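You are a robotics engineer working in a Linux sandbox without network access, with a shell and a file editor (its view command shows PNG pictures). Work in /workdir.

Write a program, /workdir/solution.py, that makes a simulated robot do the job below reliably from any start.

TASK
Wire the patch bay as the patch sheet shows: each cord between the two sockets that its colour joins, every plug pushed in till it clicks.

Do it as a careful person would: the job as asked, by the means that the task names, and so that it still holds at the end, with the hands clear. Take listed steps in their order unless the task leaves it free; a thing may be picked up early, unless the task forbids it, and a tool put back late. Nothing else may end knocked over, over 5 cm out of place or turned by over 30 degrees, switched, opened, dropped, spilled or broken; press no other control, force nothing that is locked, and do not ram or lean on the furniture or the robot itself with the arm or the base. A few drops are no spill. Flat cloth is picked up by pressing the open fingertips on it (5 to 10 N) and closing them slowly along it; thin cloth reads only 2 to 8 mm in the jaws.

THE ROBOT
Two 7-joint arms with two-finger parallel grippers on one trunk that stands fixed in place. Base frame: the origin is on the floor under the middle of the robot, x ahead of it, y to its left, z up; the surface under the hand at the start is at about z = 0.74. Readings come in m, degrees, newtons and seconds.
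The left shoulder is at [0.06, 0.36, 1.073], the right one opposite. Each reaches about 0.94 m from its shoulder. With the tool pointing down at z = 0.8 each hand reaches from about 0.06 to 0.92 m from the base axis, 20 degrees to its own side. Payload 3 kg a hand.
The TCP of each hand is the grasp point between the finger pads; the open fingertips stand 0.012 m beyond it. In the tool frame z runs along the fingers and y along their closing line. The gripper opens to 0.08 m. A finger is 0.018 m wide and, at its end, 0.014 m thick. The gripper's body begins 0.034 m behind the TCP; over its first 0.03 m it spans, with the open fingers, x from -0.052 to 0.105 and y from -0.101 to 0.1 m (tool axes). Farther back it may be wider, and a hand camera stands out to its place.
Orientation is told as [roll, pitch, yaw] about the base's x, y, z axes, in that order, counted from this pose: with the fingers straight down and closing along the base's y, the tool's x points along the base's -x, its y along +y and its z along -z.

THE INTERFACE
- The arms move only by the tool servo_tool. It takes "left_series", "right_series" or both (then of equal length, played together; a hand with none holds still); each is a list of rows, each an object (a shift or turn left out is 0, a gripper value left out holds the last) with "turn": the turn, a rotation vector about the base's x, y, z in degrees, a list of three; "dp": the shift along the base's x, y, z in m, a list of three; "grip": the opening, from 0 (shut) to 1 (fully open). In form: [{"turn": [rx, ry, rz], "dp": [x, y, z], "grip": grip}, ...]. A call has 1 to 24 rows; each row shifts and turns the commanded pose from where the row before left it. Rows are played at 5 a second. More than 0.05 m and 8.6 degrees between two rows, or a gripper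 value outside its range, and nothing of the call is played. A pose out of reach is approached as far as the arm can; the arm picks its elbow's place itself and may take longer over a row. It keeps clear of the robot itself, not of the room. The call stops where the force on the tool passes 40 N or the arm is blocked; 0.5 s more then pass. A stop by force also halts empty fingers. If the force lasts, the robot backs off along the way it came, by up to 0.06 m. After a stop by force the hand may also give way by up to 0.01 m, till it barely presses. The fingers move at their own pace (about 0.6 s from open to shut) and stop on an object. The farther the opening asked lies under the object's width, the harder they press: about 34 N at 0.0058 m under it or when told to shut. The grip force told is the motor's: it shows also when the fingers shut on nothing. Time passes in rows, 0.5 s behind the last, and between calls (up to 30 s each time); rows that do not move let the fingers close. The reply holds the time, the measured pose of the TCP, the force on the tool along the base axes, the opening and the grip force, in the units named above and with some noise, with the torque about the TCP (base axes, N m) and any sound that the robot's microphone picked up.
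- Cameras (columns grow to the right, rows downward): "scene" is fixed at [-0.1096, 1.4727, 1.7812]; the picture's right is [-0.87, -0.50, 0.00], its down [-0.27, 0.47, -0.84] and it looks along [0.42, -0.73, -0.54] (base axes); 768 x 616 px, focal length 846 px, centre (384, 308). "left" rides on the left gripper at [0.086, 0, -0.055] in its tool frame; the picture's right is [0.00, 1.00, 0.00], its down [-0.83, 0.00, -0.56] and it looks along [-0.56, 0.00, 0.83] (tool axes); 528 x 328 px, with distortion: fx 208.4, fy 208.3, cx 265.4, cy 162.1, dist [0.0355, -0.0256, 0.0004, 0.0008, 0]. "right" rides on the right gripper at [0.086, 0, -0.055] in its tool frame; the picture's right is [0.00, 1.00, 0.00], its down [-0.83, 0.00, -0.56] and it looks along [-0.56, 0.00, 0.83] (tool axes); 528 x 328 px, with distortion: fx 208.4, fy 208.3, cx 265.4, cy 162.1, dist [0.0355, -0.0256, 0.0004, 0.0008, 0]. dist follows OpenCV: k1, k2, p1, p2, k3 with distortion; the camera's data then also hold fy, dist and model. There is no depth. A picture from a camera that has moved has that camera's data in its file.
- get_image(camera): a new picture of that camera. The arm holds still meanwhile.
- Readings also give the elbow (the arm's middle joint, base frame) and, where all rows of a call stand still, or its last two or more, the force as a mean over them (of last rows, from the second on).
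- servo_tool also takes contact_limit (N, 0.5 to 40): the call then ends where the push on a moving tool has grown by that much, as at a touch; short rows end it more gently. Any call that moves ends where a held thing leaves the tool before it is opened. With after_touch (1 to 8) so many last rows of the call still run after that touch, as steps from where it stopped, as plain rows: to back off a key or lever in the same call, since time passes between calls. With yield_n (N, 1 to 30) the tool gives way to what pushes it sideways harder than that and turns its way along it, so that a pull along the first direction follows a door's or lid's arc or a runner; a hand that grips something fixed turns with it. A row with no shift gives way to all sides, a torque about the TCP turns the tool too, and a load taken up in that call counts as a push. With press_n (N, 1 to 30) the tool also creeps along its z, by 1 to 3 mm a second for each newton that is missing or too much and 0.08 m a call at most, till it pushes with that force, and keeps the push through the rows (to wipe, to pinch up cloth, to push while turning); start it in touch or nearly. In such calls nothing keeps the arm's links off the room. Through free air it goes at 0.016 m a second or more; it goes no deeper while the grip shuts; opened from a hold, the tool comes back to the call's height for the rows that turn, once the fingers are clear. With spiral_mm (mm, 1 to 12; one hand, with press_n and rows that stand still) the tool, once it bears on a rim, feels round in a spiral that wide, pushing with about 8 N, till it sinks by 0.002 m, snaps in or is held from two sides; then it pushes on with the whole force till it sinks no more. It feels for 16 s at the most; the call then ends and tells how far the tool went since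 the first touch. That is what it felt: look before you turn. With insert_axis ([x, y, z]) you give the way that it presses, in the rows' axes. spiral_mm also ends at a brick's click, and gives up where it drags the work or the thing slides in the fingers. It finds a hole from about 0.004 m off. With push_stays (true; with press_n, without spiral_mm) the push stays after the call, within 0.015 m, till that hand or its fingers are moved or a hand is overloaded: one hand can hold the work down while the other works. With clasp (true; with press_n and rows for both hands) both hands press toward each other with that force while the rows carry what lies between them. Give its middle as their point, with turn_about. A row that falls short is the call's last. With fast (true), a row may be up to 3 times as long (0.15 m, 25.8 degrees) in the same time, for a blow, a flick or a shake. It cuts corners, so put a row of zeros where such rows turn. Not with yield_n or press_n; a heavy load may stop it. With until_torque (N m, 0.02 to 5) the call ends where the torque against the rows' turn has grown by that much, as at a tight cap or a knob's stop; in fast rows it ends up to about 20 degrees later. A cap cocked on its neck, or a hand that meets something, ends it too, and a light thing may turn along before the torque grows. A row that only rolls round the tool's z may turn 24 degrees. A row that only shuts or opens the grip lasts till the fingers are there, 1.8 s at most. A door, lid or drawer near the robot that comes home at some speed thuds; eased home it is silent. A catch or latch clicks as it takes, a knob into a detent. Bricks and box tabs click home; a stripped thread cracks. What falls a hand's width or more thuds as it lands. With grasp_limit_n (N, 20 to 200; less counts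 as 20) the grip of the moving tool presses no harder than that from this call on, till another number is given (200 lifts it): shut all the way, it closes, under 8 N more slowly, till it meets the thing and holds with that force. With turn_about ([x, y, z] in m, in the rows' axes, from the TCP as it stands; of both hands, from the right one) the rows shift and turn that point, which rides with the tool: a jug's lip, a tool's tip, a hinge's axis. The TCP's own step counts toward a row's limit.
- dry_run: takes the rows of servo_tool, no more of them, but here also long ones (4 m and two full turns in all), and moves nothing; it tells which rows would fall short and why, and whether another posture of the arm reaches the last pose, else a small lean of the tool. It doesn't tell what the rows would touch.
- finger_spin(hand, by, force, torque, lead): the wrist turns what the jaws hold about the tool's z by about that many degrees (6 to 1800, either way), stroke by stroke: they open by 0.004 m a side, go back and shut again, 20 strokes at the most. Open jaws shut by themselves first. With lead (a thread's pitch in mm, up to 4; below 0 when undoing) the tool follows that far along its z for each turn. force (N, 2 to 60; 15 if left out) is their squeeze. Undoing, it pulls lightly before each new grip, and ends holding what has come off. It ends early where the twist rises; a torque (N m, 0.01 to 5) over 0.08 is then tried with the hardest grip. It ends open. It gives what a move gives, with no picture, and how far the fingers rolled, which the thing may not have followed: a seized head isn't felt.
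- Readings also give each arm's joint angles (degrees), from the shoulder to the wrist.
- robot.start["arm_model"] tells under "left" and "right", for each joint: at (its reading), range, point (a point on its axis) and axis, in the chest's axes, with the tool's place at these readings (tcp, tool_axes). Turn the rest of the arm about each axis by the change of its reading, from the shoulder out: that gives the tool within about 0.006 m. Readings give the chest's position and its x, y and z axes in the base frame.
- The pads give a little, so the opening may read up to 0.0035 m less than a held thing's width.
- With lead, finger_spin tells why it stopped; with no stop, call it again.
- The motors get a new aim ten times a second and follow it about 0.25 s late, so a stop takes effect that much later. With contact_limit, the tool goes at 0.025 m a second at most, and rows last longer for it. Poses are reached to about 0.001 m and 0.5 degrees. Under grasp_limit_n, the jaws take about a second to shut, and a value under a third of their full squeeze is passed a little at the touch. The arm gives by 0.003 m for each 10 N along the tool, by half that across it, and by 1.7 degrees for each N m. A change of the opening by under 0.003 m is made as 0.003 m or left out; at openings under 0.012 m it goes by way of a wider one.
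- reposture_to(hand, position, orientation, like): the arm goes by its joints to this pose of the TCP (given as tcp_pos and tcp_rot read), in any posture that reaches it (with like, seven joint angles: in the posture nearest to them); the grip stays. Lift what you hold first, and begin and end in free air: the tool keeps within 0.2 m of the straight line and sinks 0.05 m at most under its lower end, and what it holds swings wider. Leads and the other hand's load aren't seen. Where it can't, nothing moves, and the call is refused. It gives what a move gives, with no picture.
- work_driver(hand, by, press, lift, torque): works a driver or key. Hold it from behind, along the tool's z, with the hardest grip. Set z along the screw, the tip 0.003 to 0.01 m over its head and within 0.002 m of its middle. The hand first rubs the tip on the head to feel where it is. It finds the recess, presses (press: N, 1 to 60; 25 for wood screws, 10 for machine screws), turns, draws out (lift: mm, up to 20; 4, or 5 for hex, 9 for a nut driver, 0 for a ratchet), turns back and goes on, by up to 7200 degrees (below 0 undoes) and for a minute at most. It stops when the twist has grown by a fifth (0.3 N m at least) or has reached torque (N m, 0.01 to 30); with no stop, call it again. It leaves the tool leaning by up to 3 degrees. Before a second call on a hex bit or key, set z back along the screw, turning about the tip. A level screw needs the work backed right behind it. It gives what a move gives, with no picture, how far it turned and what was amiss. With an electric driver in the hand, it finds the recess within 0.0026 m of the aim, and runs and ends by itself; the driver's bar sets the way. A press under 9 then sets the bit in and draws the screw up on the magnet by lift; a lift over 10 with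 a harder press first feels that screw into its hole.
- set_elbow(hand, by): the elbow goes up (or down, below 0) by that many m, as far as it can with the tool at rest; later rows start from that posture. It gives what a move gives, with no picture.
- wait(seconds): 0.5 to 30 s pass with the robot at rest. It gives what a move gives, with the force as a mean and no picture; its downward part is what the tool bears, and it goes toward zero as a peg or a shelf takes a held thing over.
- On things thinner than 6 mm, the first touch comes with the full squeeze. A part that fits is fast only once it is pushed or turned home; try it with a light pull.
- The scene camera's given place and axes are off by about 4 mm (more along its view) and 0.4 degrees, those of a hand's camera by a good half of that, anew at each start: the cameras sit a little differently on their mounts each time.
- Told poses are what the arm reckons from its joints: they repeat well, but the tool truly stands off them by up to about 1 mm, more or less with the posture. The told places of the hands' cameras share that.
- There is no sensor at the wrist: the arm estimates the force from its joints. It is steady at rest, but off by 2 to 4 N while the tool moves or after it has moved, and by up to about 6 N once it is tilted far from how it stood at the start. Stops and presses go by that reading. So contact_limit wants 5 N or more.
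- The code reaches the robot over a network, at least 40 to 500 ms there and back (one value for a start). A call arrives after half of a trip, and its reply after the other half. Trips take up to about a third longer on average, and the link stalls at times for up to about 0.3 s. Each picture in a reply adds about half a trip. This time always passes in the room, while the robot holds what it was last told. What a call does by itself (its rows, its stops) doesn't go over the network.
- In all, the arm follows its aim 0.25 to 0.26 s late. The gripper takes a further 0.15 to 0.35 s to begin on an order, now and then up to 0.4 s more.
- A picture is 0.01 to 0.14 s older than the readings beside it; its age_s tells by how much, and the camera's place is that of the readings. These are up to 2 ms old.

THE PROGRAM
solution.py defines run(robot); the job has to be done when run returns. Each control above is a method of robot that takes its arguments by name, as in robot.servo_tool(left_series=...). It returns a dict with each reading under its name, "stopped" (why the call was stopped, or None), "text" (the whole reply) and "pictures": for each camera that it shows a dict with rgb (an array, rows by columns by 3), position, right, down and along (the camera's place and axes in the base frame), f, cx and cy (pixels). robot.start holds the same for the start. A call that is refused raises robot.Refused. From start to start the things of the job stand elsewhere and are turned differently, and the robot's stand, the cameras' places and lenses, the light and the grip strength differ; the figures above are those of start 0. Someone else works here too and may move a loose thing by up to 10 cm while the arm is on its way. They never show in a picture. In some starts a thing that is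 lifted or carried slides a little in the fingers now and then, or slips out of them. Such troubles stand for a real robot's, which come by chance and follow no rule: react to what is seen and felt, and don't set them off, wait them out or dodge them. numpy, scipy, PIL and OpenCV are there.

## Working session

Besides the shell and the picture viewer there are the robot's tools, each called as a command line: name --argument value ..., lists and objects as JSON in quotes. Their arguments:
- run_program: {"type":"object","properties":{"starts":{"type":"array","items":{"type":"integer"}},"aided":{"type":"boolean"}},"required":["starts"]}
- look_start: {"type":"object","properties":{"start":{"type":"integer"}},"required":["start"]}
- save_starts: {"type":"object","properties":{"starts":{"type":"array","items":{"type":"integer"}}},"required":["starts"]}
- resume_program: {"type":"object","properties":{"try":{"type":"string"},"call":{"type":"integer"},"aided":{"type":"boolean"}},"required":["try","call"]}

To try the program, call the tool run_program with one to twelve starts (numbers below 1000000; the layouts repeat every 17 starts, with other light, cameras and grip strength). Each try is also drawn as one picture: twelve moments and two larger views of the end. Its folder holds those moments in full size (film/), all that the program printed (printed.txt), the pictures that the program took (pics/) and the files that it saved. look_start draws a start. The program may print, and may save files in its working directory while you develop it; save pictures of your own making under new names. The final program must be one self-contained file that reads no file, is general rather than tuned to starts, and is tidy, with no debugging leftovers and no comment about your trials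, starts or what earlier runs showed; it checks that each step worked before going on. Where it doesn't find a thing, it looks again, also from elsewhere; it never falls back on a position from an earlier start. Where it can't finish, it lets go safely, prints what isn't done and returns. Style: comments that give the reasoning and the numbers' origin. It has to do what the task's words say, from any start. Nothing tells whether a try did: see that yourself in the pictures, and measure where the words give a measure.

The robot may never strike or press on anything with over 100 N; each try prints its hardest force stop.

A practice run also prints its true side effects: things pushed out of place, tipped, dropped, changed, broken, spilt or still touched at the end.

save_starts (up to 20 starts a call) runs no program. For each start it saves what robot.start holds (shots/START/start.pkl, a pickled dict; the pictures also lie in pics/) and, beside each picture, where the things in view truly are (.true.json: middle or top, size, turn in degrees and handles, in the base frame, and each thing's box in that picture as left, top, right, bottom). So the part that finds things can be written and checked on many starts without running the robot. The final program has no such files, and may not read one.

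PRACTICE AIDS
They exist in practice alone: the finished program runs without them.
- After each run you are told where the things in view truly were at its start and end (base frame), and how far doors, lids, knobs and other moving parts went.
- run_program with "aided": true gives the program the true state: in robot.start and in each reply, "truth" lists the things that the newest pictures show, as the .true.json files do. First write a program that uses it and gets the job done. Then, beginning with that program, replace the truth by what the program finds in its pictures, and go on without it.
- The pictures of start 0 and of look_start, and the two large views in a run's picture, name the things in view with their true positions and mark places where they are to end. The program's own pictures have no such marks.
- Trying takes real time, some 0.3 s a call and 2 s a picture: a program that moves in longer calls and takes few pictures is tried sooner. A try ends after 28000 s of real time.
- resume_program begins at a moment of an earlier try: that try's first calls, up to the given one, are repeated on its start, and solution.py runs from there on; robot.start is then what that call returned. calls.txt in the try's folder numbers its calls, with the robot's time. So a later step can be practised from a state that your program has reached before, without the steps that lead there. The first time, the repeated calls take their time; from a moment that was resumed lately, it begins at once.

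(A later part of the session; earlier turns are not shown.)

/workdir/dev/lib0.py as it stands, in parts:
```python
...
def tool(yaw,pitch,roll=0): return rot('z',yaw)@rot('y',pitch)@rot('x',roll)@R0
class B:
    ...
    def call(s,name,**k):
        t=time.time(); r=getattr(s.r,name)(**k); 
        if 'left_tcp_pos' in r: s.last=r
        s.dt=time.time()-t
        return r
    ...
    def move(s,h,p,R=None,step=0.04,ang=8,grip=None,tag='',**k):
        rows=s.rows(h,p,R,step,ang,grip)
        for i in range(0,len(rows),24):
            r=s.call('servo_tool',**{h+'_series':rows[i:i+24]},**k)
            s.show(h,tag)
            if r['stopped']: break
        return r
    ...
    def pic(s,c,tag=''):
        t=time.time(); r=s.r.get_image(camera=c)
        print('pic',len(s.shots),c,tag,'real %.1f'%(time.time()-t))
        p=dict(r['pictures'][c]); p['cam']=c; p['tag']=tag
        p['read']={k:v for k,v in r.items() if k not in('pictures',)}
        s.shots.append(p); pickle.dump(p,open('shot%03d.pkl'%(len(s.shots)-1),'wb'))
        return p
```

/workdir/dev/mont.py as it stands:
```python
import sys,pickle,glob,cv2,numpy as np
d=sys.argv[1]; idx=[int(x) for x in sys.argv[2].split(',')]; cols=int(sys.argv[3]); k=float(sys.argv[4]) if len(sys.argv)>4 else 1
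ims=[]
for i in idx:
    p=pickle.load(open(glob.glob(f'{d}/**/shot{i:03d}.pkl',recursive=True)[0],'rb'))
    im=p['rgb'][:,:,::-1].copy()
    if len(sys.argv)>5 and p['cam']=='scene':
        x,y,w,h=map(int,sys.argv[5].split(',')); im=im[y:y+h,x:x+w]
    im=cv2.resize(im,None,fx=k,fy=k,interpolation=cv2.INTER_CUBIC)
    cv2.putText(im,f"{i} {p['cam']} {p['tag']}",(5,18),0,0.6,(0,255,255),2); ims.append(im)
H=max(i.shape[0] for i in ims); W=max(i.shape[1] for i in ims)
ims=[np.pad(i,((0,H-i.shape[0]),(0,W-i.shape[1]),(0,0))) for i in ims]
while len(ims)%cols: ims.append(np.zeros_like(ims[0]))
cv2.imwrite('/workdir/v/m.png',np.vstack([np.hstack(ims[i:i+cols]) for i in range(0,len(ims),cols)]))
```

View /workdir/v/m.png

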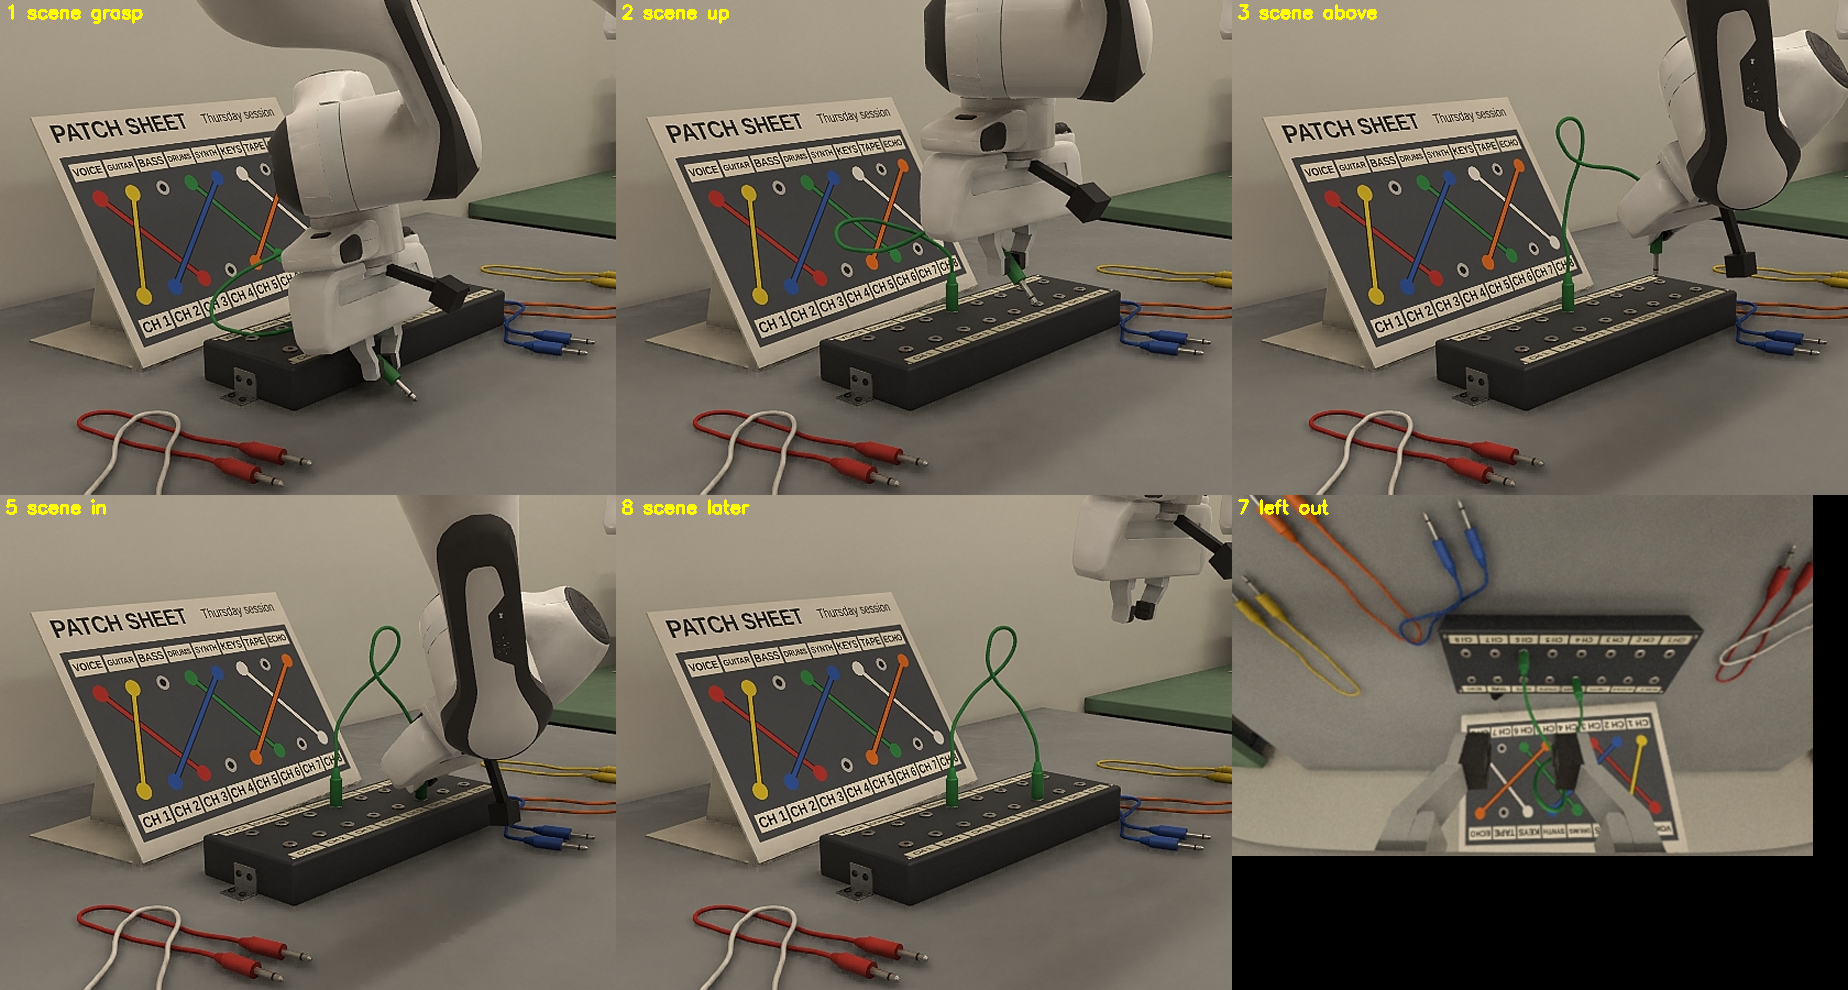

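```bash
cd /workdir; cat > dev/e4.py <<'EOF'
def run(robot):
    b=B(robot); b.show=lambda *a:None
    h='left'
    b.move('right',[0.40,-0.40,1.05],tool(0,0))
    def touch(xy,R,z0,tag):
        b.move(h,[*xy,z0+0.05],R,grip=0.17)
        b.move(h,[*xy,z0],R,contact_limit=7)
        r=b.move(h,[*xy,0.745],R,step=0.003,contact_limit=6)
        print(tag,r[h+'_tcp_pos'],r[h+'_tcp_rot'],r[h+'_wrist_force'],r[h+'_moment'],r[h+'_joint angles'],bool(r['stopped']))
        if tag in (55,-45): b.pic('scene')
        b.move(h,[*xy,z0+0.05],R)
    for t in (0,30,50,55,60,65,70): touch((0.40,0.05),tool(-90,t) if 0 else tool(0,t),0.765+max(0,t-55)*0.001,t)
    b.move(h,[0.45,0.05,0.9],tool(0,0))
    for t,z in ((-25,0.77),(-35,0.775),(-45,0.79),(-55,0.81)): touch((0.45,0.0),tool(-90,t),z,t)
    b.move(h,[0.45,0.05,0.9],tool(0,0))
    for t,z in ((20,0.775),(35,0.79)): touch((0.42,0.0),tool(0,0,t),z,('roll',t))
    b.move(h,[0.45,0.20,1.0],tool(0,0))
    b.move('right',[0.45,-0.12,1.0],tool(90,-56)); b.pic('right')
    b.move(h,[0.45,0.15,1.0],tool(90,0)); b.pic('right')
EOF
cat dev/lib0.py dev/e4.py > solution.py
```

```text
(no output)
```

run_program --starts '[1]' --aided true

```text
start 1: the program ran to its end; ended at 128 s after 62 calls; force stops 1, the hardest at 40 N; side effects: none; picture: runs/005_start1/film.png
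truly, at the start (base frame, m): green patch cord middle [0.592, 0.329, 0.743]; green cord plug middle [0.476, 0.275, 0.747], turned 106.0 degrees; green cord plug middle [0.465, 0.316, 0.747], turned -76.0 degrees; red patch cord middle [0.773, 0.409, 0.743]; red cord plug middle [0.645, 0.417, 0.747], turned -104.0 degrees; red cord plug middle [0.655, 0.458, 0.747], turned 77.0 degrees; white patch cord middle [0.747, 0.565, 0.743]; white cord plug middle [0.621, 0.542, 0.747], turned 92.0 degrees; white cord plug middle [0.621, 0.584, 0.747], turned -90.0 degrees; blue patch cord middle [0.588, -0.091, 0.744]; blue cord plug middle [0.512, -0.072, 0.747], turned -66.0 degrees; blue cord plug middle [0.494, -0.033, 0.747], turned 115.0 degrees; orange patch cord middle [0.635, -0.228, 0.743]; orange cord plug middle [0.515, -0.179, 0.747], turned 56.0 degrees; orange cord plug middle [0.541, -0.144, 0.747], turned 63.0 degrees; yellow patch cord middle [0.668, -0.215, 0.746]
truly, at the end (base frame, m): green patch cord middle [0.592, 0.329, 0.743]; green cord plug middle [0.476, 0.275, 0.747], turned 106.0 degrees; green cord plug middle [0.465, 0.316, 0.747], turned -76.0 degrees; red patch cord middle [0.773, 0.409, 0.743]; red cord plug middle [0.645, 0.417, 0.747], turned -104.0 degrees; red cord plug middle [0.655, 0.458, 0.747], turned 77.0 degrees; white patch cord middle [0.747, 0.565, 0.743]; white cord plug middle [0.621, 0.542, 0.747], turned 92.0 degrees; white cord plug middle [0.621, 0.584, 0.747], turned -90.0 degrees; blue patch cord middle [0.588, -0.091, 0.744]; blue cord plug middle [0.512, -0.072, 0.747], turned -66.0 degrees; blue cord plug middle [0.494, -0.033, 0.747], turned 115.0 degrees; orange patch cord middle [0.635, -0.228, 0.743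]; orange cord plug middle [0.515, -0.179, 0.747], turned 56.0 degrees; orange cord plug middle [0.541, -0.144, 0.747], turned 63.0 degrees; yellow patch cord middle [0.668, -0.215, 0.746]
0 [0.4, 0.0495, 0.752] [-0.3, -0.2, 0.0] [-0.5, -2.6, 2.0] [0.35, -0.1, -0.11] [27.9, 27.4, 10.4, 141.3, -22.4, 12.2, 59.0] True
30 [0.4, 0.0495, 0.7546] [-0.1, 29.9, 0.1] [2.0, -0.8, 2.7] [0.0, -0.18, -0.18] [10.8, 35.5, 25.0, 125.2, 3.3, 47.0, 32.1] True
50 [0.4005, 0.0501, 0.7545] [0.7, 49.9, 0.3] [2.4, 1.3, 3.3] [0.06, -0.54, -0.13] [8.9, 45.9, 24.8, 110.2, 7.7, 70.6, 28.3] True
55 [0.4007, 0.0496, 0.756] [-0.1, 54.8, -0.1] [0.8, 0.5, 3.9] [0.22, -0.61, -0.41] [8.6, 48.6, 24.5, 106.5, 9.2, 76.2, 27.4] True
pic 0 scene  real 1.6
60 [0.4, 0.0497, 0.762] [0.2, 59.9, 0.4] [1.6, 0.2, 1.9] [0.07, -0.46, -0.25] [8.5, 50.8, 24.3, 102.9, 10.6, 82.2, 27.4] True
65 [0.3996, 0.0501, 0.7674] [0.1, 64.8, 0.3] [2.5, -0.8, 1.6] [0.19, -0.4, -0.34] [8.5, 53.2, 24.0, 99.4, 11.8, 87.8, 27.4] True
70 [0.3998, 0.049, 0.7728] [-0.2, 70.0, -0.1] [3.0, 0.6, 2.7] [0.2, -0.61, -0.26] [8.6, 56.0, 23.9, 95.4, 13.1, 93.8, 27.6] True
-25 [0.4503, 0.0009, 0.7546] [-0.1, -25.1, -90.1] [0.8, -1.2, 1.1] [0.2, 0.06, -0.12] [-2.6, 42.7, 33.9, 135.3, -24.1, -2.6, -44.3] True
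-35 [0.4507, 0.0004, 0.7552] [0.0, -35.0, -90.3] [-0.6, -0.9, 1.8] [0.19, -0.04, 0.1] [-13.3, 50.8, 40.6, 136.4, -25.7, -8.7, -51.7] True
-45 [0.4502, 0.0003, 0.772] [0.2, -44.4, -90.2] [0.1, 0.1, 3.8] [0.25, 0.06, 0.21] [-24.2, 58.6, 47.2, 138.0, -30.2, -11.1, -56.4] True
pic 1 scene  real 1.4
-55 [0.4502, 0.0004, 0.7901] [0.6, -54.8, -90.4] [0.5, -2.6, 0.3] [-0.04, -0.07, 0.13] [-34.7, 69.3, 52.3, 138.8, -36.4, -11.2, -61.1] True
('roll', 20) [0.4201, -0.0002, 0.7581] [19.7, 0.1, 0.0] [0.4, -0.6, 2.2] [0.08, -0.14, 0.04] [34.3, 34.2, 13.2, 120.9, -30.4, 44.7, 71.5] True
('roll', 35) [0.42, -0.001, 0.7629] [34.3, 0.1, -0.5] [1.7, -1.9, 5.3] [0.03, 0.03, -0.22] [39.9, 39.1, 11.9, 110.9, -32.1, 63.5, 73.6] True
pic 2 right  real 1.8
pic 3 right  real 1.0
```

```bash
cd /workdir; grep -n -i "stop" runs/005_start1/calls.txt | head -30 | cut -c1-160 | grep -v "as much"; python3 dev/mont.py runs/005_start1 2,3 2 1.7
```

```text
(no output)
```

View /workdir/v/m.png

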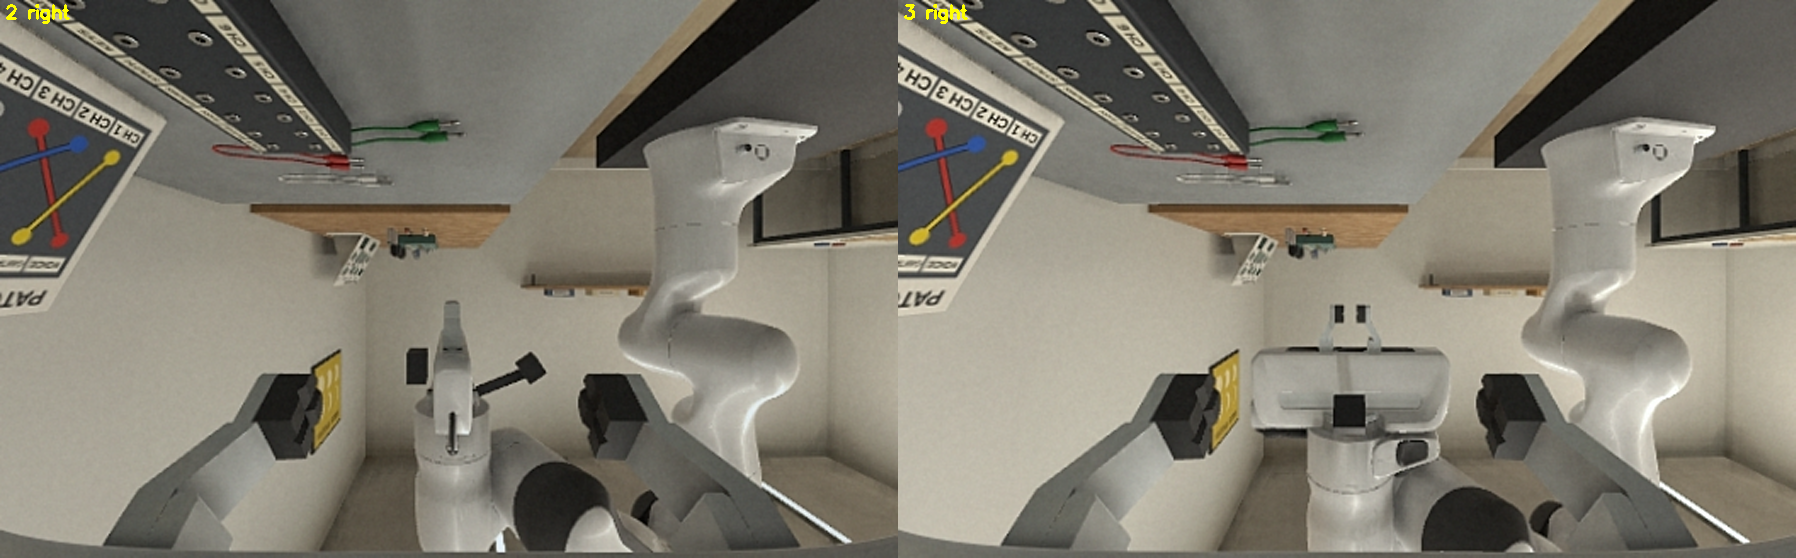

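```bash
cd /workdir; df -h . | tail -1; cat > dev/e5.py <<'EOF'
CAM=np.array([0.086,0,-0.055])
def both(b,goals,grip=None):
    n=max(len(b.rows(h,p,R,0.045,8)) for h,(p,R) in goals.items())
    rows={h:b.rows(h,p,R,grip=grip,n=n) for h,(p,R) in goals.items()}
    for i in range(0,n,24):
        r=b.call('servo_tool',**{h+'_series':v[i:i+24] for h,v in rows.items()})
        if r['stopped']: print('STOP',r['stopped'])
def at(c,R): return np.array(c)-R@CAM,R
def run(robot):
    b=B(robot); b.show=lambda *a:None
    S={'left':1,'right':-1}
    def pics(tag):
        for h in S: b.pic(h,tag)
    both(b,{h:at([0.56,0.40*s,1.10],tool(0,30)) for h,s in S.items()}); pics('side')
    both(b,{h:at([0.55,0.17*s,1.10],tool(0,20)) for h,s in S.items()}); pics('bay')
    both(b,{h:at([0.58,0.17*s,1.15],tool(0,-20)) for h,s in S.items()}); pics('sheet')
    for h,s in S.items():
        o='left' if h=='right' else 'right'
        both(b,{h:at([0.60,0.22*s,1.05],tool(-90*s,0)),o:([0.45,-0.4*s,1.1],tool(0,0))}); b.pic(h,'along')
        both(b,{h:at([0.58,0.03*s,1.07],tool(-45*s,20))}); b.pic(h,'diag')
    if abs(robot.start['left_tcp_pos'][0]-0.4726)<0.002:
        print(robot.dry_run(right_series=[{'dp':[0.1,0,0]},{'dp':[0.5,0,0]}]))
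        print(robot.dry_run(right_series=[{'dp':[0.01,0,0]}]))
EOF
sed -i "s/        print('pic',len(s.shots).*//" dev/lib0.py; cat dev/lib0.py dev/e5.py > solution.py
```

```text
/dev/vda        252G  1.5G   80G   2% /
```

run_program --starts '[0,1,2,3,4,5,6,7,8]' --aided true

```text
start 0: the program ran to its end; ended at 20 s after 19 calls; force stops 0; side effects: none; picture: runs/006_start0/film.png
truly, at the start (base frame, m): green patch cord middle [0.548, 0.263, 0.744]; green cord plug middle [0.44, 0.234, 0.747], turned 58.0 degrees; green cord plug middle [0.463, 0.269, 0.747], turned 63.0 degrees; red patch cord middle [0.63, 0.46, 0.743]; red cord plug middle [0.514, 0.408, 0.747], turned -76.0 degrees; red cord plug middle [0.503, 0.448, 0.747], turned 105.0 degrees; white patch cord middle [0.813, 0.55, 0.743]; white cord plug middle [0.686, 0.532, 0.747], turned 90.0 degrees; white cord plug middle [0.687, 0.574, 0.747], turned -92.0 degrees; blue patch cord middle [0.606, -0.113, 0.744]; blue cord plug middle [0.493, -0.139, 0.747], turned -68.0 degrees; blue cord plug middle [0.477, -0.101, 0.747], turned 113.0 degrees; orange patch cord middle [0.604, -0.218, 0.743]; orange cord plug middle [0.487, -0.268, 0.747], turned -77.0 degrees; orange cord plug middle [0.477, -0.228, 0.747], turned 104.0 degrees; yellow patch cord middle [0.585, -0.418, 0.743]
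truly, at the end (base frame, m): green patch cord middle [0.548, 0.263, 0.744]; green cord plug middle [0.44, 0.234, 0.747], turned 58.0 degrees; green cord plug middle [0.463, 0.269, 0.747], turned 63.0 degrees; red patch cord middle [0.63, 0.46, 0.743]; red cord plug middle [0.514, 0.408, 0.747], turned -76.0 degrees; red cord plug middle [0.503, 0.448, 0.747], turned 105.0 degrees; white patch cord middle [0.813, 0.55, 0.743]; white cord plug middle [0.686, 0.532, 0.747], turned 90.0 degrees; white cord plug middle [0.687, 0.574, 0.747], turned -92.0 degrees; blue patch cord middle [0.606, -0.113, 0.744]; blue cord plug middle [0.493, -0.139, 0.747], turned -68.0 degrees; blue cord plug middle [0.477, -0.101, 0.747], turned 113.0 degrees; orange patch cord middle [0.604, -0.218, 0.743]; orange cord plug middle [0.487, -0.268, 0.747], turned -77.0 degrees; orange cord plug middle [0.477, -0.228, 0.747], turned 104.0 degrees; yellow patch cord middle [0.585, -0.418, 0.743]
, 0.33, 0.742], [0.468, 0.216, 0.747], [0.487, 0.207, 0.746]], 'top_z': 0.747}, {'name': 'green cord plug', 'centre': [0.44, 0.234, 0.747], 'size': [0.014, 0.014, 0.073], 'yaw': 58.0, 'tilt': 90, 'foot_top_z': [0.74, 0.754]}, {'name': 'green cord plug', 'centre': [0.463, 0.269, 0.747], 'size': [0.014, 0.014, 0.073], 'yaw': 63.0, 'tilt': 90, 'foot_top_z': [0.74, 0.754]}, {'name': 'red patch cord', 'centre': [0.63, 0.46, 0.743], 'corners': [[0.712, 0.466, 0.742], [0.707, 0.492, 0.742], [0.535, 0.457, 0.747], [0.546, 0.417, 0.747]], 'top_z': 0.747}, {'name': 'red cord plug', 'centre': [0.514, 0.408, 0.747], 'size': [0.014, 0.014, 0.073], 'yaw': -76.0, 'tilt': 90, 'foot_top_z': [0.74, 0.754]}, {'name': 'red cord plug', 'centre': [0.503, 0.448, 0.747], 'size': [0.014, 0.014, 0.073], 'yaw': 105.0, 'tilt':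 90, 'foot_top_z': [0.74, 0.754]}, {'name': 'white patch cord', 'centre': [0.813, 0.55, 0.743], 'corners': [[0.893, 0.538, 0.742], [0.894, 0.564, 0.742], [0.721, 0.573, 0.747], [0.72, 0.531, 0.747]], 'top_z': 0.747}, {'name': 'white cord plug', 'centre': [0.686, 0.532, 0.747], 'size': [0.014, 0.014, 0.073], 'yaw': 90.0, 'tilt': 90, 'foot_top_z': [0.74, 0.754]}, {'name': 'white cord plug', 'centre': [0.687, 0.574, 0.747], 'size': [0.014, 0.014, 0.073], 'yaw': -92.0, 'tilt': 90, 'foot_top_z': [0.74, 0.754]}, {'name': 'blue patch cord', 'centre': [0.606, -0.113, 0.744], 'corners': [[0.688, -0.113, 0.744], [0.508, -0.088, 0.747], [0.524, -0.127, 0.747], [0.679, -0.143, 0.742]], 'top_z': 0.747}, {'name': 'blue cord plug', 'centre': [0.493, -0.139, 0.747], 'size': [0.014, 0.014, 0.073], 'yaw': -68.0, 'tilt': 90, 'foot_top_z': [0.74, 0.754]}, {'name': 'blue cord plug', 'centre': [0.477, -0.101, 0.747], 'size': [0.014, 0.014, 0.073], 'yaw': 113.0, 'tilt': 90, 'foot_top_z': [0.74, 0.755]}, {'name': 'orange patch cord', 'centre': [0.604, -0.218, 0.743], 'corners': [[0.684, -0.213, 0.742], [0.678, -0.184, 0.742], [0.509, -0.22, 0.747], [0.519, -0.26, 0.747]], 'top_z': 0.747}, {'name': 'orange cord plug', 'centre': [0.487, -0.268, 0.747], 'size': [0.014, 0.014, 0.073], 'yaw': -77.0, 'tilt': 90, 'foot_top_z': [0.74, 0.754]}, {'name': 'orange cord plug', 'centre': [0.477, -0.228, 0.747], 'size': [0.014, 0.014, 0.073], 'yaw': 104.0, 'tilt': 90, 'foot_top_z': [0.74, 0.754]}, {'name': 'yellow patch cord', 'centre': [0.585, -0.418, 0.743], 'corners': [[0.662, -0.444, 0.742], [0.515, -0.355, 0.747], [0.494, -0.391, 0.747], [0.646, -0.47, 0.742]], 'top_z': 0.747}], 'pictures': {}}

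start 1: the program ran to its end; ended at 25 s after 17 calls; force stops 0; side effects: none; picture: runs/006_start1/film.png
truly, at the start (base frame, m): green patch cord middle [0.592, 0.329, 0.743]; green cord plug middle [0.476, 0.275, 0.747], turned 106.0 degrees; green cord plug middle [0.465, 0.316, 0.747], turned -76.0 degrees; red patch cord middle [0.773, 0.409, 0.743]; red cord plug middle [0.645, 0.417, 0.747], turned -104.0 degrees; red cord plug middle [0.655, 0.458, 0.747], turned 77.0 degrees; white patch cord middle [0.747, 0.565, 0.743]; white cord plug middle [0.621, 0.542, 0.747], turned 92.0 degrees; white cord plug middle [0.621, 0.584, 0.747], turned -90.0 degrees; blue patch cord middle [0.588, -0.091, 0.744]; blue cord plug middle [0.512, -0.072, 0.747], turned -66.0 degrees; blue cord plug middle [0.494, -0.033, 0.747], turned 115.0 degrees; orange patch cord middle [0.635, -0.228, 0.743]; orange cord plug middle [0.515, -0.179, 0.747], turned 56.0 degrees; orange cord plug middle [0.541, -0.144, 0.747], turned 63.0 degrees; yellow patch cord middle [0.668, -0.215, 0.746]
truly, at the end (base frame, m): green patch cord middle [0.592, 0.329, 0.743]; green cord plug middle [0.476, 0.275, 0.747], turned 106.0 degrees; green cord plug middle [0.465, 0.316, 0.747], turned -76.0 degrees; red patch cord middle [0.773, 0.409, 0.743]; red cord plug middle [0.645, 0.417, 0.747], turned -104.0 degrees; red cord plug middle [0.655, 0.458, 0.747], turned 77.0 degrees; white patch cord middle [0.747, 0.565, 0.743]; white cord plug middle [0.621, 0.542, 0.747], turned 92.0 degrees; white cord plug middle [0.621, 0.584, 0.747], turned -90.0 degrees; blue patch cord middle [0.588, -0.091, 0.744]; blue cord plug middle [0.512, -0.072, 0.747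], turned -66.0 degrees; blue cord plug middle [0.494, -0.033, 0.747], turned 115.0 degrees; orange patch cord middle [0.635, -0.228, 0.743]; orange cord plug middle [0.515, -0.179, 0.747], turned 56.0 degrees; orange cord plug middle [0.541, -0.144, 0.747], turned 63.0 degrees; yellow patch cord middle [0.668, -0.215, 0.746]

start 2: the program ran to its end; ended at 20 s after 17 calls; force stops 0; side effects: none; picture: runs/006_start2/film.png
truly, at the start (base frame, m): green patch cord middle [0.558, 0.333, 0.745]; green cord plug middle [0.434, 0.291, 0.747], turned 100.0 degrees; green cord plug middle [0.435, 0.332, 0.747], turned 100.0 degrees; red patch cord middle [0.656, 0.411, 0.752]; red cord plug middle [0.53, 0.4, 0.747], turned -83.0 degrees; red cord plug middle [0.536, 0.443, 0.747], turned -107.0 degrees; white patch cord middle [0.516, 0.396, 0.745]; white cord plug middle [0.39, 0.413, 0.747], turned -105.0 degrees; white cord plug middle [0.402, 0.453, 0.747], turned -107.0 degrees; blue patch cord middle [0.51, -0.158, 0.743]; blue cord plug middle [0.384, -0.14, 0.747], turned -108.0 degrees; blue cord plug middle [0.396, -0.1, 0.747], turned 73.0 degrees; orange patch cord middle [0.604, -0.231, 0.743]; orange cord plug middle [0.493, -0.294, 0.747], turned -70.0 degrees; orange cord plug middle [0.478, -0.255, 0.747], turned 111.0 degrees; yellow patch cord middle [0.751, -0.37, 0.743]
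truly, at the end (base frame, m): green patch cord middle [0.558, 0.333, 0.745]; green cord plug middle [0.434, 0.291, 0.747], turned 100.0 degrees; green cord plug middle [0.435, 0.332, 0.747], turned 100.0 degrees; red patch cord middle [0.656, 0.411, 0.752]; red cord plug middle [0.53, 0.4, 0.747], turned -83.0 degrees; red cord plug middle [0.536, 0.443, 0.747], turned -107.0 degrees; white patch cord middle [0.516, 0.396, 0.745]; white cord plug middle [0.39, 0.413, 0.747], turned -105.0 degrees; white cord plug middle [0.402, 0.453, 0.747], turned -107.0 degrees; blue patch cord middle [0.51, -0.158, 0.743]; blue cord plug middle [0.384, -0.14, 0.747], turned -108.0 degrees; blue cord plug middle [0.396, -0.1, 0.747], turned 73.0 degrees; orange patch cord middle [0.604, -0.231, 0.743]; orange cord plug middle [0.493, -0.294, 0.747], turned -70.0 degrees; orange cord plug middle [0.478, -0.255, 0.747], turned 111.0 degrees; yellow patch cord middle [0.751, -0.37, 0.743]

start 3: the program ran to its end; ended at 17 s after 17 calls; force stops 0; side effects: none; picture: runs/006_start3/film.png
truly, at the start (base frame, m): green patch cord middle [0.703, 0.161, 0.744]; green cord plug middle [0.579, 0.139, 0.747], turned -114.0 degrees; green cord plug middle [0.596, 0.178, 0.747], turned -114.0 degrees; red patch cord middle [0.69, 0.292, 0.743]; red cord plug middle [0.575, 0.237, 0.747], turned -74.0 degrees; red cord plug middle [0.563, 0.277, 0.747], turned 107.0 degrees; white patch cord middle [0.654, 0.388, 0.743]; white cord plug middle [0.528, 0.364, 0.747], turned 92.0 degrees; white cord plug middle [0.527, 0.406, 0.747], turned -89.0 degrees; blue patch cord middle [0.632, -0.269, 0.743]; blue cord plug middle [0.523, -0.301, 0.747],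 turned -63.0 degrees; blue cord plug middle [0.504, -0.264, 0.747], turned 117.0 degrees; orange patch cord middle [0.768, -0.425, 0.743]; orange cord plug middle [0.64, -0.419, 0.747], turned -102.0 degrees; orange cord plug middle [0.649, -0.378, 0.747], turned 79.0 degrees; yellow patch cord middle [0.657, -0.422, 0.744]
truly, at the end (base frame, m): green patch cord middle [0.703, 0.161, 0.744]; green cord plug middle [0.579, 0.139, 0.747], turned -114.0 degrees; green cord plug middle [0.596, 0.178, 0.747], turned -114.0 degrees; red patch cord middle [0.69, 0.292, 0.743]; red cord plug middle [0.575, 0.237, 0.747], turned -74.0 degrees; red cord plug middle [0.563, 0.277, 0.747], turned 107.0 degrees; white patch cord middle [0.654, 0.388, 0.743]; white cord plug middle [0.528, 0.364, 0.747], turned 92.0 degrees; white cord plug middle [0.527, 0.406, 0.747], turned -89.0 degrees; blue patch cord middle [0.632, -0.269, 0.743]; blue cord plug middle [0.523, -0.301, 0.747], turned -63.0 degrees; blue cord plug middle [0.504, -0.264, 0.747], turned 117.0 degrees; orange patch cord middle [0.768, -0.425, 0.743]; orange cord plug middle [0.64, -0.419, 0.747], turned -102.0 degrees; orange cord plug middle [0.649, -0.378, 0.747], turned 79.0 degrees; yellow patch cord middle [0.657, -0.422, 0.744]

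start 4: the program ran to its end; ended at 21 s after 17 calls; force stops 0; side effects: none; picture: runs/006_start4/film.png
truly, at the start (base frame, m): green patch cord middle [0.56, 0.218, 0.745]; green cord plug middle [0.455, 0.142, 0.747], turned -72.0 degrees; green cord plug middle [0.442, 0.182, 0.747], turned -73.0 degrees; red patch cord middle [0.582, 0.274, 0.743]; red cord plug middle [0.457, 0.303, 0.747], turned -114.0 degrees; red cord plug middle [0.474, 0.342, 0.747], turned 68.0 degrees; white patch cord middle [0.557, 0.501, 0.743]; white cord plug middle [0.456, 0.423, 0.747], turned 119.0 degrees; white cord plug middle [0.436, 0.46, 0.747], turned -63.0 degrees; blue patch cord middle [0.551, -0.217, 0.743]; blue cord plug middle [0.432, -0.232, 0.747], turned -79.0 degrees; blue cord plug middle [0.424, -0.191, 0.747], turned 101.0 degrees; orange patch cord middle [0.573, -0.319, 0.743]; orange cord plug middle [0.451, -0.355, 0.747], turned -83.0 degrees; orange cord plug middle [0.446, -0.313, 0.747], turned 98.0 degrees; yellow patch cord middle [0.568, -0.485, 0.743]
truly, at the end (base frame, m): green patch cord middle [0.56, 0.218, 0.745]; green cord plug middle [0.455, 0.142, 0.747], turned -72.0 degrees; green cord plug middle [0.442, 0.182, 0.747], turned -73.0 degrees; red patch cord middle [0.582, 0.274, 0.743]; red cord plug middle [0.457, 0.303, 0.747], turned -114.0 degrees; red cord plug middle [0.474, 0.342, 0.747], turned 68.0 degrees; white patch cord middle [0.557, 0.501, 0.743]; white cord plug middle [0.456, 0.423, 0.747], turned 119.0 degrees; white cord plug middle [0.436, 0.46, 0.747], turned -63.0 degrees; blue patch cord middle [0.551, -0.217, 0.743]; blue cord plug middle [0.432, -0.232, 0.747],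 turned -79.0 degrees; blue cord plug middle [0.424, -0.191, 0.747], turned 101.0 degrees; orange patch cord middle [0.573, -0.319, 0.743]; orange cord plug middle [0.451, -0.355, 0.747], turned -83.0 degrees; orange cord plug middle [0.446, -0.313, 0.747], turned 98.0 degrees; yellow patch cord middle [0.568, -0.485, 0.743]

start 5: the program ran to its end; ended at 24 s after 17 calls; force stops 0; side effects: none; picture: runs/006_start5/film.png
truly, at the start (base frame, m): green patch cord middle [0.627, 0.272, 0.743]; green cord plug middle [0.503, 0.24, 0.747], turned 96.0 degrees; green cord plug middle [0.499, 0.282, 0.747], turned -85.0 degrees; red patch cord middle [0.69, 0.328, 0.743]; red cord plug middle [0.562, 0.326, 0.747], turned -99.0 degrees; red cord plug middle [0.568, 0.367, 0.747], turned 82.0 degrees; white patch cord middle [0.582, 0.409, 0.743]; white cord plug middle [0.466, 0.351, 0.747], turned 96.0 degrees; white cord plug middle [0.462, 0.393, 0.747], turned -84.0 degrees; blue patch cord middle [0.561, -0.221, 0.744]; blue cord plug middle [0.437, -0.252, 0.747], turned 95.0 degrees; blue cord plug middle [0.434, -0.21, 0.747], turned 95.0 degrees; orange patch cord middle [0.625, -0.304, 0.743]; orange cord plug middle [0.508, -0.355, 0.747], turned -76.0 degrees; orange cord plug middle [0.498, -0.314, 0.747], turned 105.0 degrees; yellow patch cord middle [0.597, -0.404, 0.743]
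truly, at the end (base frame, m): green patch cord middle [0.627, 0.272, 0.743]; green cord plug middle [0.503, 0.24, 0.747], turned 96.0 degrees; green cord plug middle [0.499, 0.282, 0.747], turned -85.0 degrees; red patch cord middle [0.69, 0.328, 0.743]; red cord plug middle [0.562, 0.326, 0.747], turned -99.0 degrees; red cord plug middle [0.568, 0.367, 0.747], turned 82.0 degrees; white patch cord middle [0.582, 0.409, 0.743]; white cord plug middle [0.466, 0.351, 0.747], turned 96.0 degrees; white cord plug middle [0.462, 0.393, 0.747], turned -84.0 degrees; blue patch cord middle [0.561, -0.221, 0.744]; blue cord plug middle [0.437, -0.252, 0.747], turned 95.0 degrees; blue cord plug middle [0.434, -0.21, 0.747], turned 95.0 degrees; orange patch cord middle [0.625, -0.304, 0.743]; orange cord plug middle [0.508, -0.355, 0.747], turned -76.0 degrees; orange cord plug middle [0.498, -0.314, 0.747], turned 105.0 degrees; yellow patch cord middle [0.597, -0.404, 0.743]

start 6: the program ran to its end; ended at 24 s after 17 calls; force stops 0; side effects: none; picture: runs/006_start6/film.png
truly, at the start (base frame, m): green patch cord middle [0.536, 0.275, 0.743]; green cord plug middle [0.431, 0.207, 0.747], turned 118.0 degrees; green cord plug middle [0.411, 0.244, 0.747], turned -63.0 degrees; red patch cord middle [0.732, 0.34, 0.743]; red cord plug middle [0.605, 0.327, 0.747], turned -94.0 degrees; red cord plug middle [0.608, 0.369, 0.747], turned 87.0 degrees; white patch cord middle [0.567, 0.421, 0.743]; white cord plug middle [0.464, 0.346, 0.747], turned 117.0 degrees; white cord plug middle [0.445, 0.383, 0.747], turned -64.0 degrees; blue patch cord middle [0.499, -0.164, 0.743]; blue cord plug middle [0.405, -0.157, 0.747], turned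 -68.0 degrees; blue cord plug middle [0.389, -0.118, 0.747], turned 112.0 degrees; orange patch cord middle [0.59, -0.401, 0.743]; orange cord plug middle [0.466, -0.371, 0.747], turned -114.0 degrees; orange cord plug middle [0.482, -0.332, 0.747], turned 67.0 degrees; yellow patch cord middle [0.723, -0.461, 0.743]
truly, at the end (base frame, m): green patch cord middle [0.536, 0.275, 0.743]; green cord plug middle [0.431, 0.207, 0.747], turned 118.0 degrees; green cord plug middle [0.411, 0.244, 0.747], turned -63.0 degrees; red patch cord middle [0.732, 0.34, 0.743]; red cord plug middle [0.605, 0.327, 0.747], turned -94.0 degrees; red cord plug middle [0.608, 0.369, 0.747], turned 87.0 degrees; white patch cord middle [0.567, 0.421, 0.743]; white cord plug middle [0.464, 0.346, 0.747], turned 117.0 degrees; white cord plug middle [0.445, 0.383, 0.747], turned -64.0 degrees; blue patch cord middle [0.499, -0.164, 0.743]; blue cord plug middle [0.405, -0.157, 0.747], turned -68.0 degrees; blue cord plug middle [0.389, -0.118, 0.747], turned 112.0 degrees; orange patch cord middle [0.59, -0.401, 0.743]; orange cord plug middle [0.466, -0.371, 0.747], turned -114.0 degrees; orange cord plug middle [0.482, -0.332, 0.747], turned 67.0 degrees; yellow patch cord middle [0.723, -0.461, 0.743]

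start 7: the program ran to its end; ended at 22 s after 17 calls; force stops 0; side effects: none; picture: runs/006_start7/film.png
truly, at the start (base frame, m): green patch cord middle [0.663, 0.37, 0.743]; green cord plug middle [0.537, 0.348, 0.747], turned 6.0 degrees; green cord plug middle [0.537, 0.389, 0.748], turned -96.0 degrees; red patch cord middle [0.54, 0.352, 0.744]; red cord plug middle [0.416, 0.384, 0.747], turned -113.0 degrees; red cord plug middle [0.432, 0.422, 0.747], turned -113.0 degrees; white patch cord middle [0.581, 0.559, 0.743]; white cord plug middle [0.457, 0.527, 0.747], turned 96.0 degrees; white cord plug middle [0.454, 0.569, 0.747], turned -86.0 degrees; blue patch cord middle [0.672, -0.19, 0.743]; blue cord plug middle [0.545, -0.187, 0.747], turned 85.0 degrees; blue cord plug middle [0.551, -0.147, 0.747], turned 78.0 degrees; orange patch cord middle [0.712, -0.262, 0.743]; orange cord plug middle [0.582, -0.269, 0.747], turned 91.0 degrees; orange cord plug middle [0.591, -0.234, 0.747], turned -96.0 degrees; yellow patch cord middle [0.516, -0.277, 0.743]
truly, at the end (base frame, m): green patch cord middle [0.663, 0.37, 0.743]; green cord plug middle [0.537, 0.348, 0.747], turned 6.0 degrees; green cord plug middle [0.537, 0.389, 0.748], turned -96.0 degrees; red patch cord middle [0.54, 0.352, 0.744]; red cord plug middle [0.416, 0.384, 0.747], turned -113.0 degrees; red cord plug middle [0.432, 0.422, 0.747], turned -113.0 degrees; white patch cord middle [0.581, 0.559, 0.743]; white cord plug middle [0.457, 0.527, 0.747], turned 96.0 degrees; white cord plug middle [0.454, 0.569, 0.747], turned -86.0 degrees; blue patch cord middle [0.672, -0.19, 0.743]; blue cord plug middle [0.545, -0.187, 0.747], turned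 85.0 degrees; blue cord plug middle [0.551, -0.147, 0.747], turned 78.0 degrees; orange patch cord middle [0.712, -0.262, 0.743]; orange cord plug middle [0.582, -0.269, 0.747], turned 91.0 degrees; orange cord plug middle [0.591, -0.234, 0.747], turned -96.0 degrees; yellow patch cord middle [0.516, -0.277, 0.743]

start 8: the program ran to its end; ended at 22 s after 17 calls; force stops 0; side effects: none; picture: runs/006_start8/film.png
truly, at the start (base frame, m): green patch cord middle [0.675, 0.143, 0.743]; green cord plug middle [0.552, 0.106, 0.747], turned 98.0 degrees; green cord plug middle [0.547, 0.148, 0.747], turned -84.0 degrees; red patch cord middle [0.572, 0.177, 0.743]; red cord plug middle [0.446, 0.149, 0.747], turned -95.0 degrees; red cord plug middle [0.449, 0.191, 0.747], turned 85.0 degrees; white patch cord middle [0.649, 0.365, 0.743]; white cord plug middle [0.538, 0.302, 0.747], turned 111.0 degrees; white cord plug middle [0.524, 0.341, 0.747], turned -71.0 degrees; blue patch cord middle [0.569, -0.27, 0.744]; blue cord plug middle [0.492, -0.271, 0.747], turned -53.0 degrees; blue cord plug middle [0.467, -0.238, 0.747], turned 127.0 degrees; orange patch cord middle [0.595, -0.398, 0.743]; orange cord plug middle [0.47, -0.424, 0.747], turned -88.0 degrees; orange cord plug middle [0.468, -0.382, 0.747], turned 93.0 degrees; yellow patch cord middle [0.605, -0.579, 0.743]
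truly, at the end (base frame, m): green patch cord middle [0.675, 0.143, 0.743]; green cord plug middle [0.552, 0.106, 0.747], turned 98.0 degrees; green cord plug middle [0.547, 0.148, 0.747], turned -84.0 degrees; red patch cord middle [0.572, 0.177, 0.743]; red cord plug middle [0.446, 0.149, 0.747], turned -95.0 degrees; red cord plug middle [0.449, 0.191, 0.747], turned 85.0 degrees; white patch cord middle [0.649, 0.365, 0.743]; white cord plug middle [0.538, 0.302, 0.747], turned 111.0 degrees; white cord plug middle [0.524, 0.341, 0.747], turned -71.0 degrees; blue patch cord middle [0.569, -0.27, 0.744]; blue cord plug middle [0.492, -0.271, 0.747], turned -53.0 degrees; blue cord plug middle [0.467, -0.238, 0.747], turned 127.0 degrees; orange patch cord middle [0.595, -0.398, 0.743]; orange cord plug middle [0.47, -0.424, 0.747], turned -88.0 degrees; orange cord plug middle [0.468, -0.382, 0.747], turned 93.0 degrees; yellow patch cord middle [0.605, -0.579, 0.743]
```

```bash
cd /workdir; grep -o "'text': .\{0,600\}" runs/006_start0/printed.txt | cut -c1-700; cut -c1-300 runs/006_start0/printed.txt; grep -l STOP runs/006*/printed.txt; python3 dev/mont.py runs/006_start3 0,1,2,3,4,5,6,7,8 3 1.15
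```

```text
'text': 'right hand would fall short: row 1, 2 (row 1: the arm is stretched; short by 0.049 m and 0.0 degrees; no clear posture reaches the last pose from here)', 'right hand would fall short': 'row 1, 2 (row 1: the arm is stretched; short by 0.049 m and 0.0 degrees; no clear posture reaches the last pose from here)', 'truth': [{'name': 'green patch cord', 'centre': [0.548, 0.263, 0.744], 'corners': [[0.606, 0.309, 0.742], [0.591, 0.33, 0.742], [0.468, 0.216, 0.747], [0.487, 0.207, 0.746]], 'top_z': 0.747}, {'name': 'green cord plug', 'centre': [0.44, 0.234, 0.747], 'size': [0.014, 0.014, 0.073], 'yaw
'text': 'every row is in reach', 'every row is in reach': '', 'truth': [{'name': 'green patch cord', 'centre': [0.548, 0.263, 0.744], 'corners': [[0.606, 0.309, 0.742], [0.591, 0.33, 0.742], [0.468, 0.216, 0.747], [0.487, 0.207, 0.746]], 'top_z': 0.747}, {'name': 'green cord plug', 'centre': [0.44, 0.234, 0.747], 'size': [0.014, 0.014, 0.073], 'yaw': 58.0, 'tilt': 90, 'foot_top_z': [0.74, 0.754]}, {'name': 'green cord plug', 'centre': [0.463, 0.269, 0.747], 'size': [0.014, 0.014, 0.073], 'yaw': 63.0, 'tilt': 90, 'foot_top_z': [0.74, 0.754]}, {'name': 'red patch cord', 'centre': [0.63, 0.46, 0.743], 'c
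{'stopped': None, 'text': 'right hand would fall short: row 1, 2 (row 1: the arm is stretched; short by 0.049 m and 0.0 degrees; no clear posture reaches the last pose from here)', 'right hand would fall short': 'row 1, 2 (row 1: the arm is stretched; short by 0.049 m and 0.0 degrees; no clear postu
{'stopped': None, 'text': 'every row is in reach', 'every row is in reach': '', 'truth': [{'name': 'green patch cord', 'centre': [0.548, 0.263, 0.744], 'corners': [[0.606, 0.309, 0.742], [0.591, 0.33, 0.742], [0.468, 0.216, 0.747], [0.487, 0.207, 0.746]], 'top_z': 0.747}, {'name': 'green cord plug',
```

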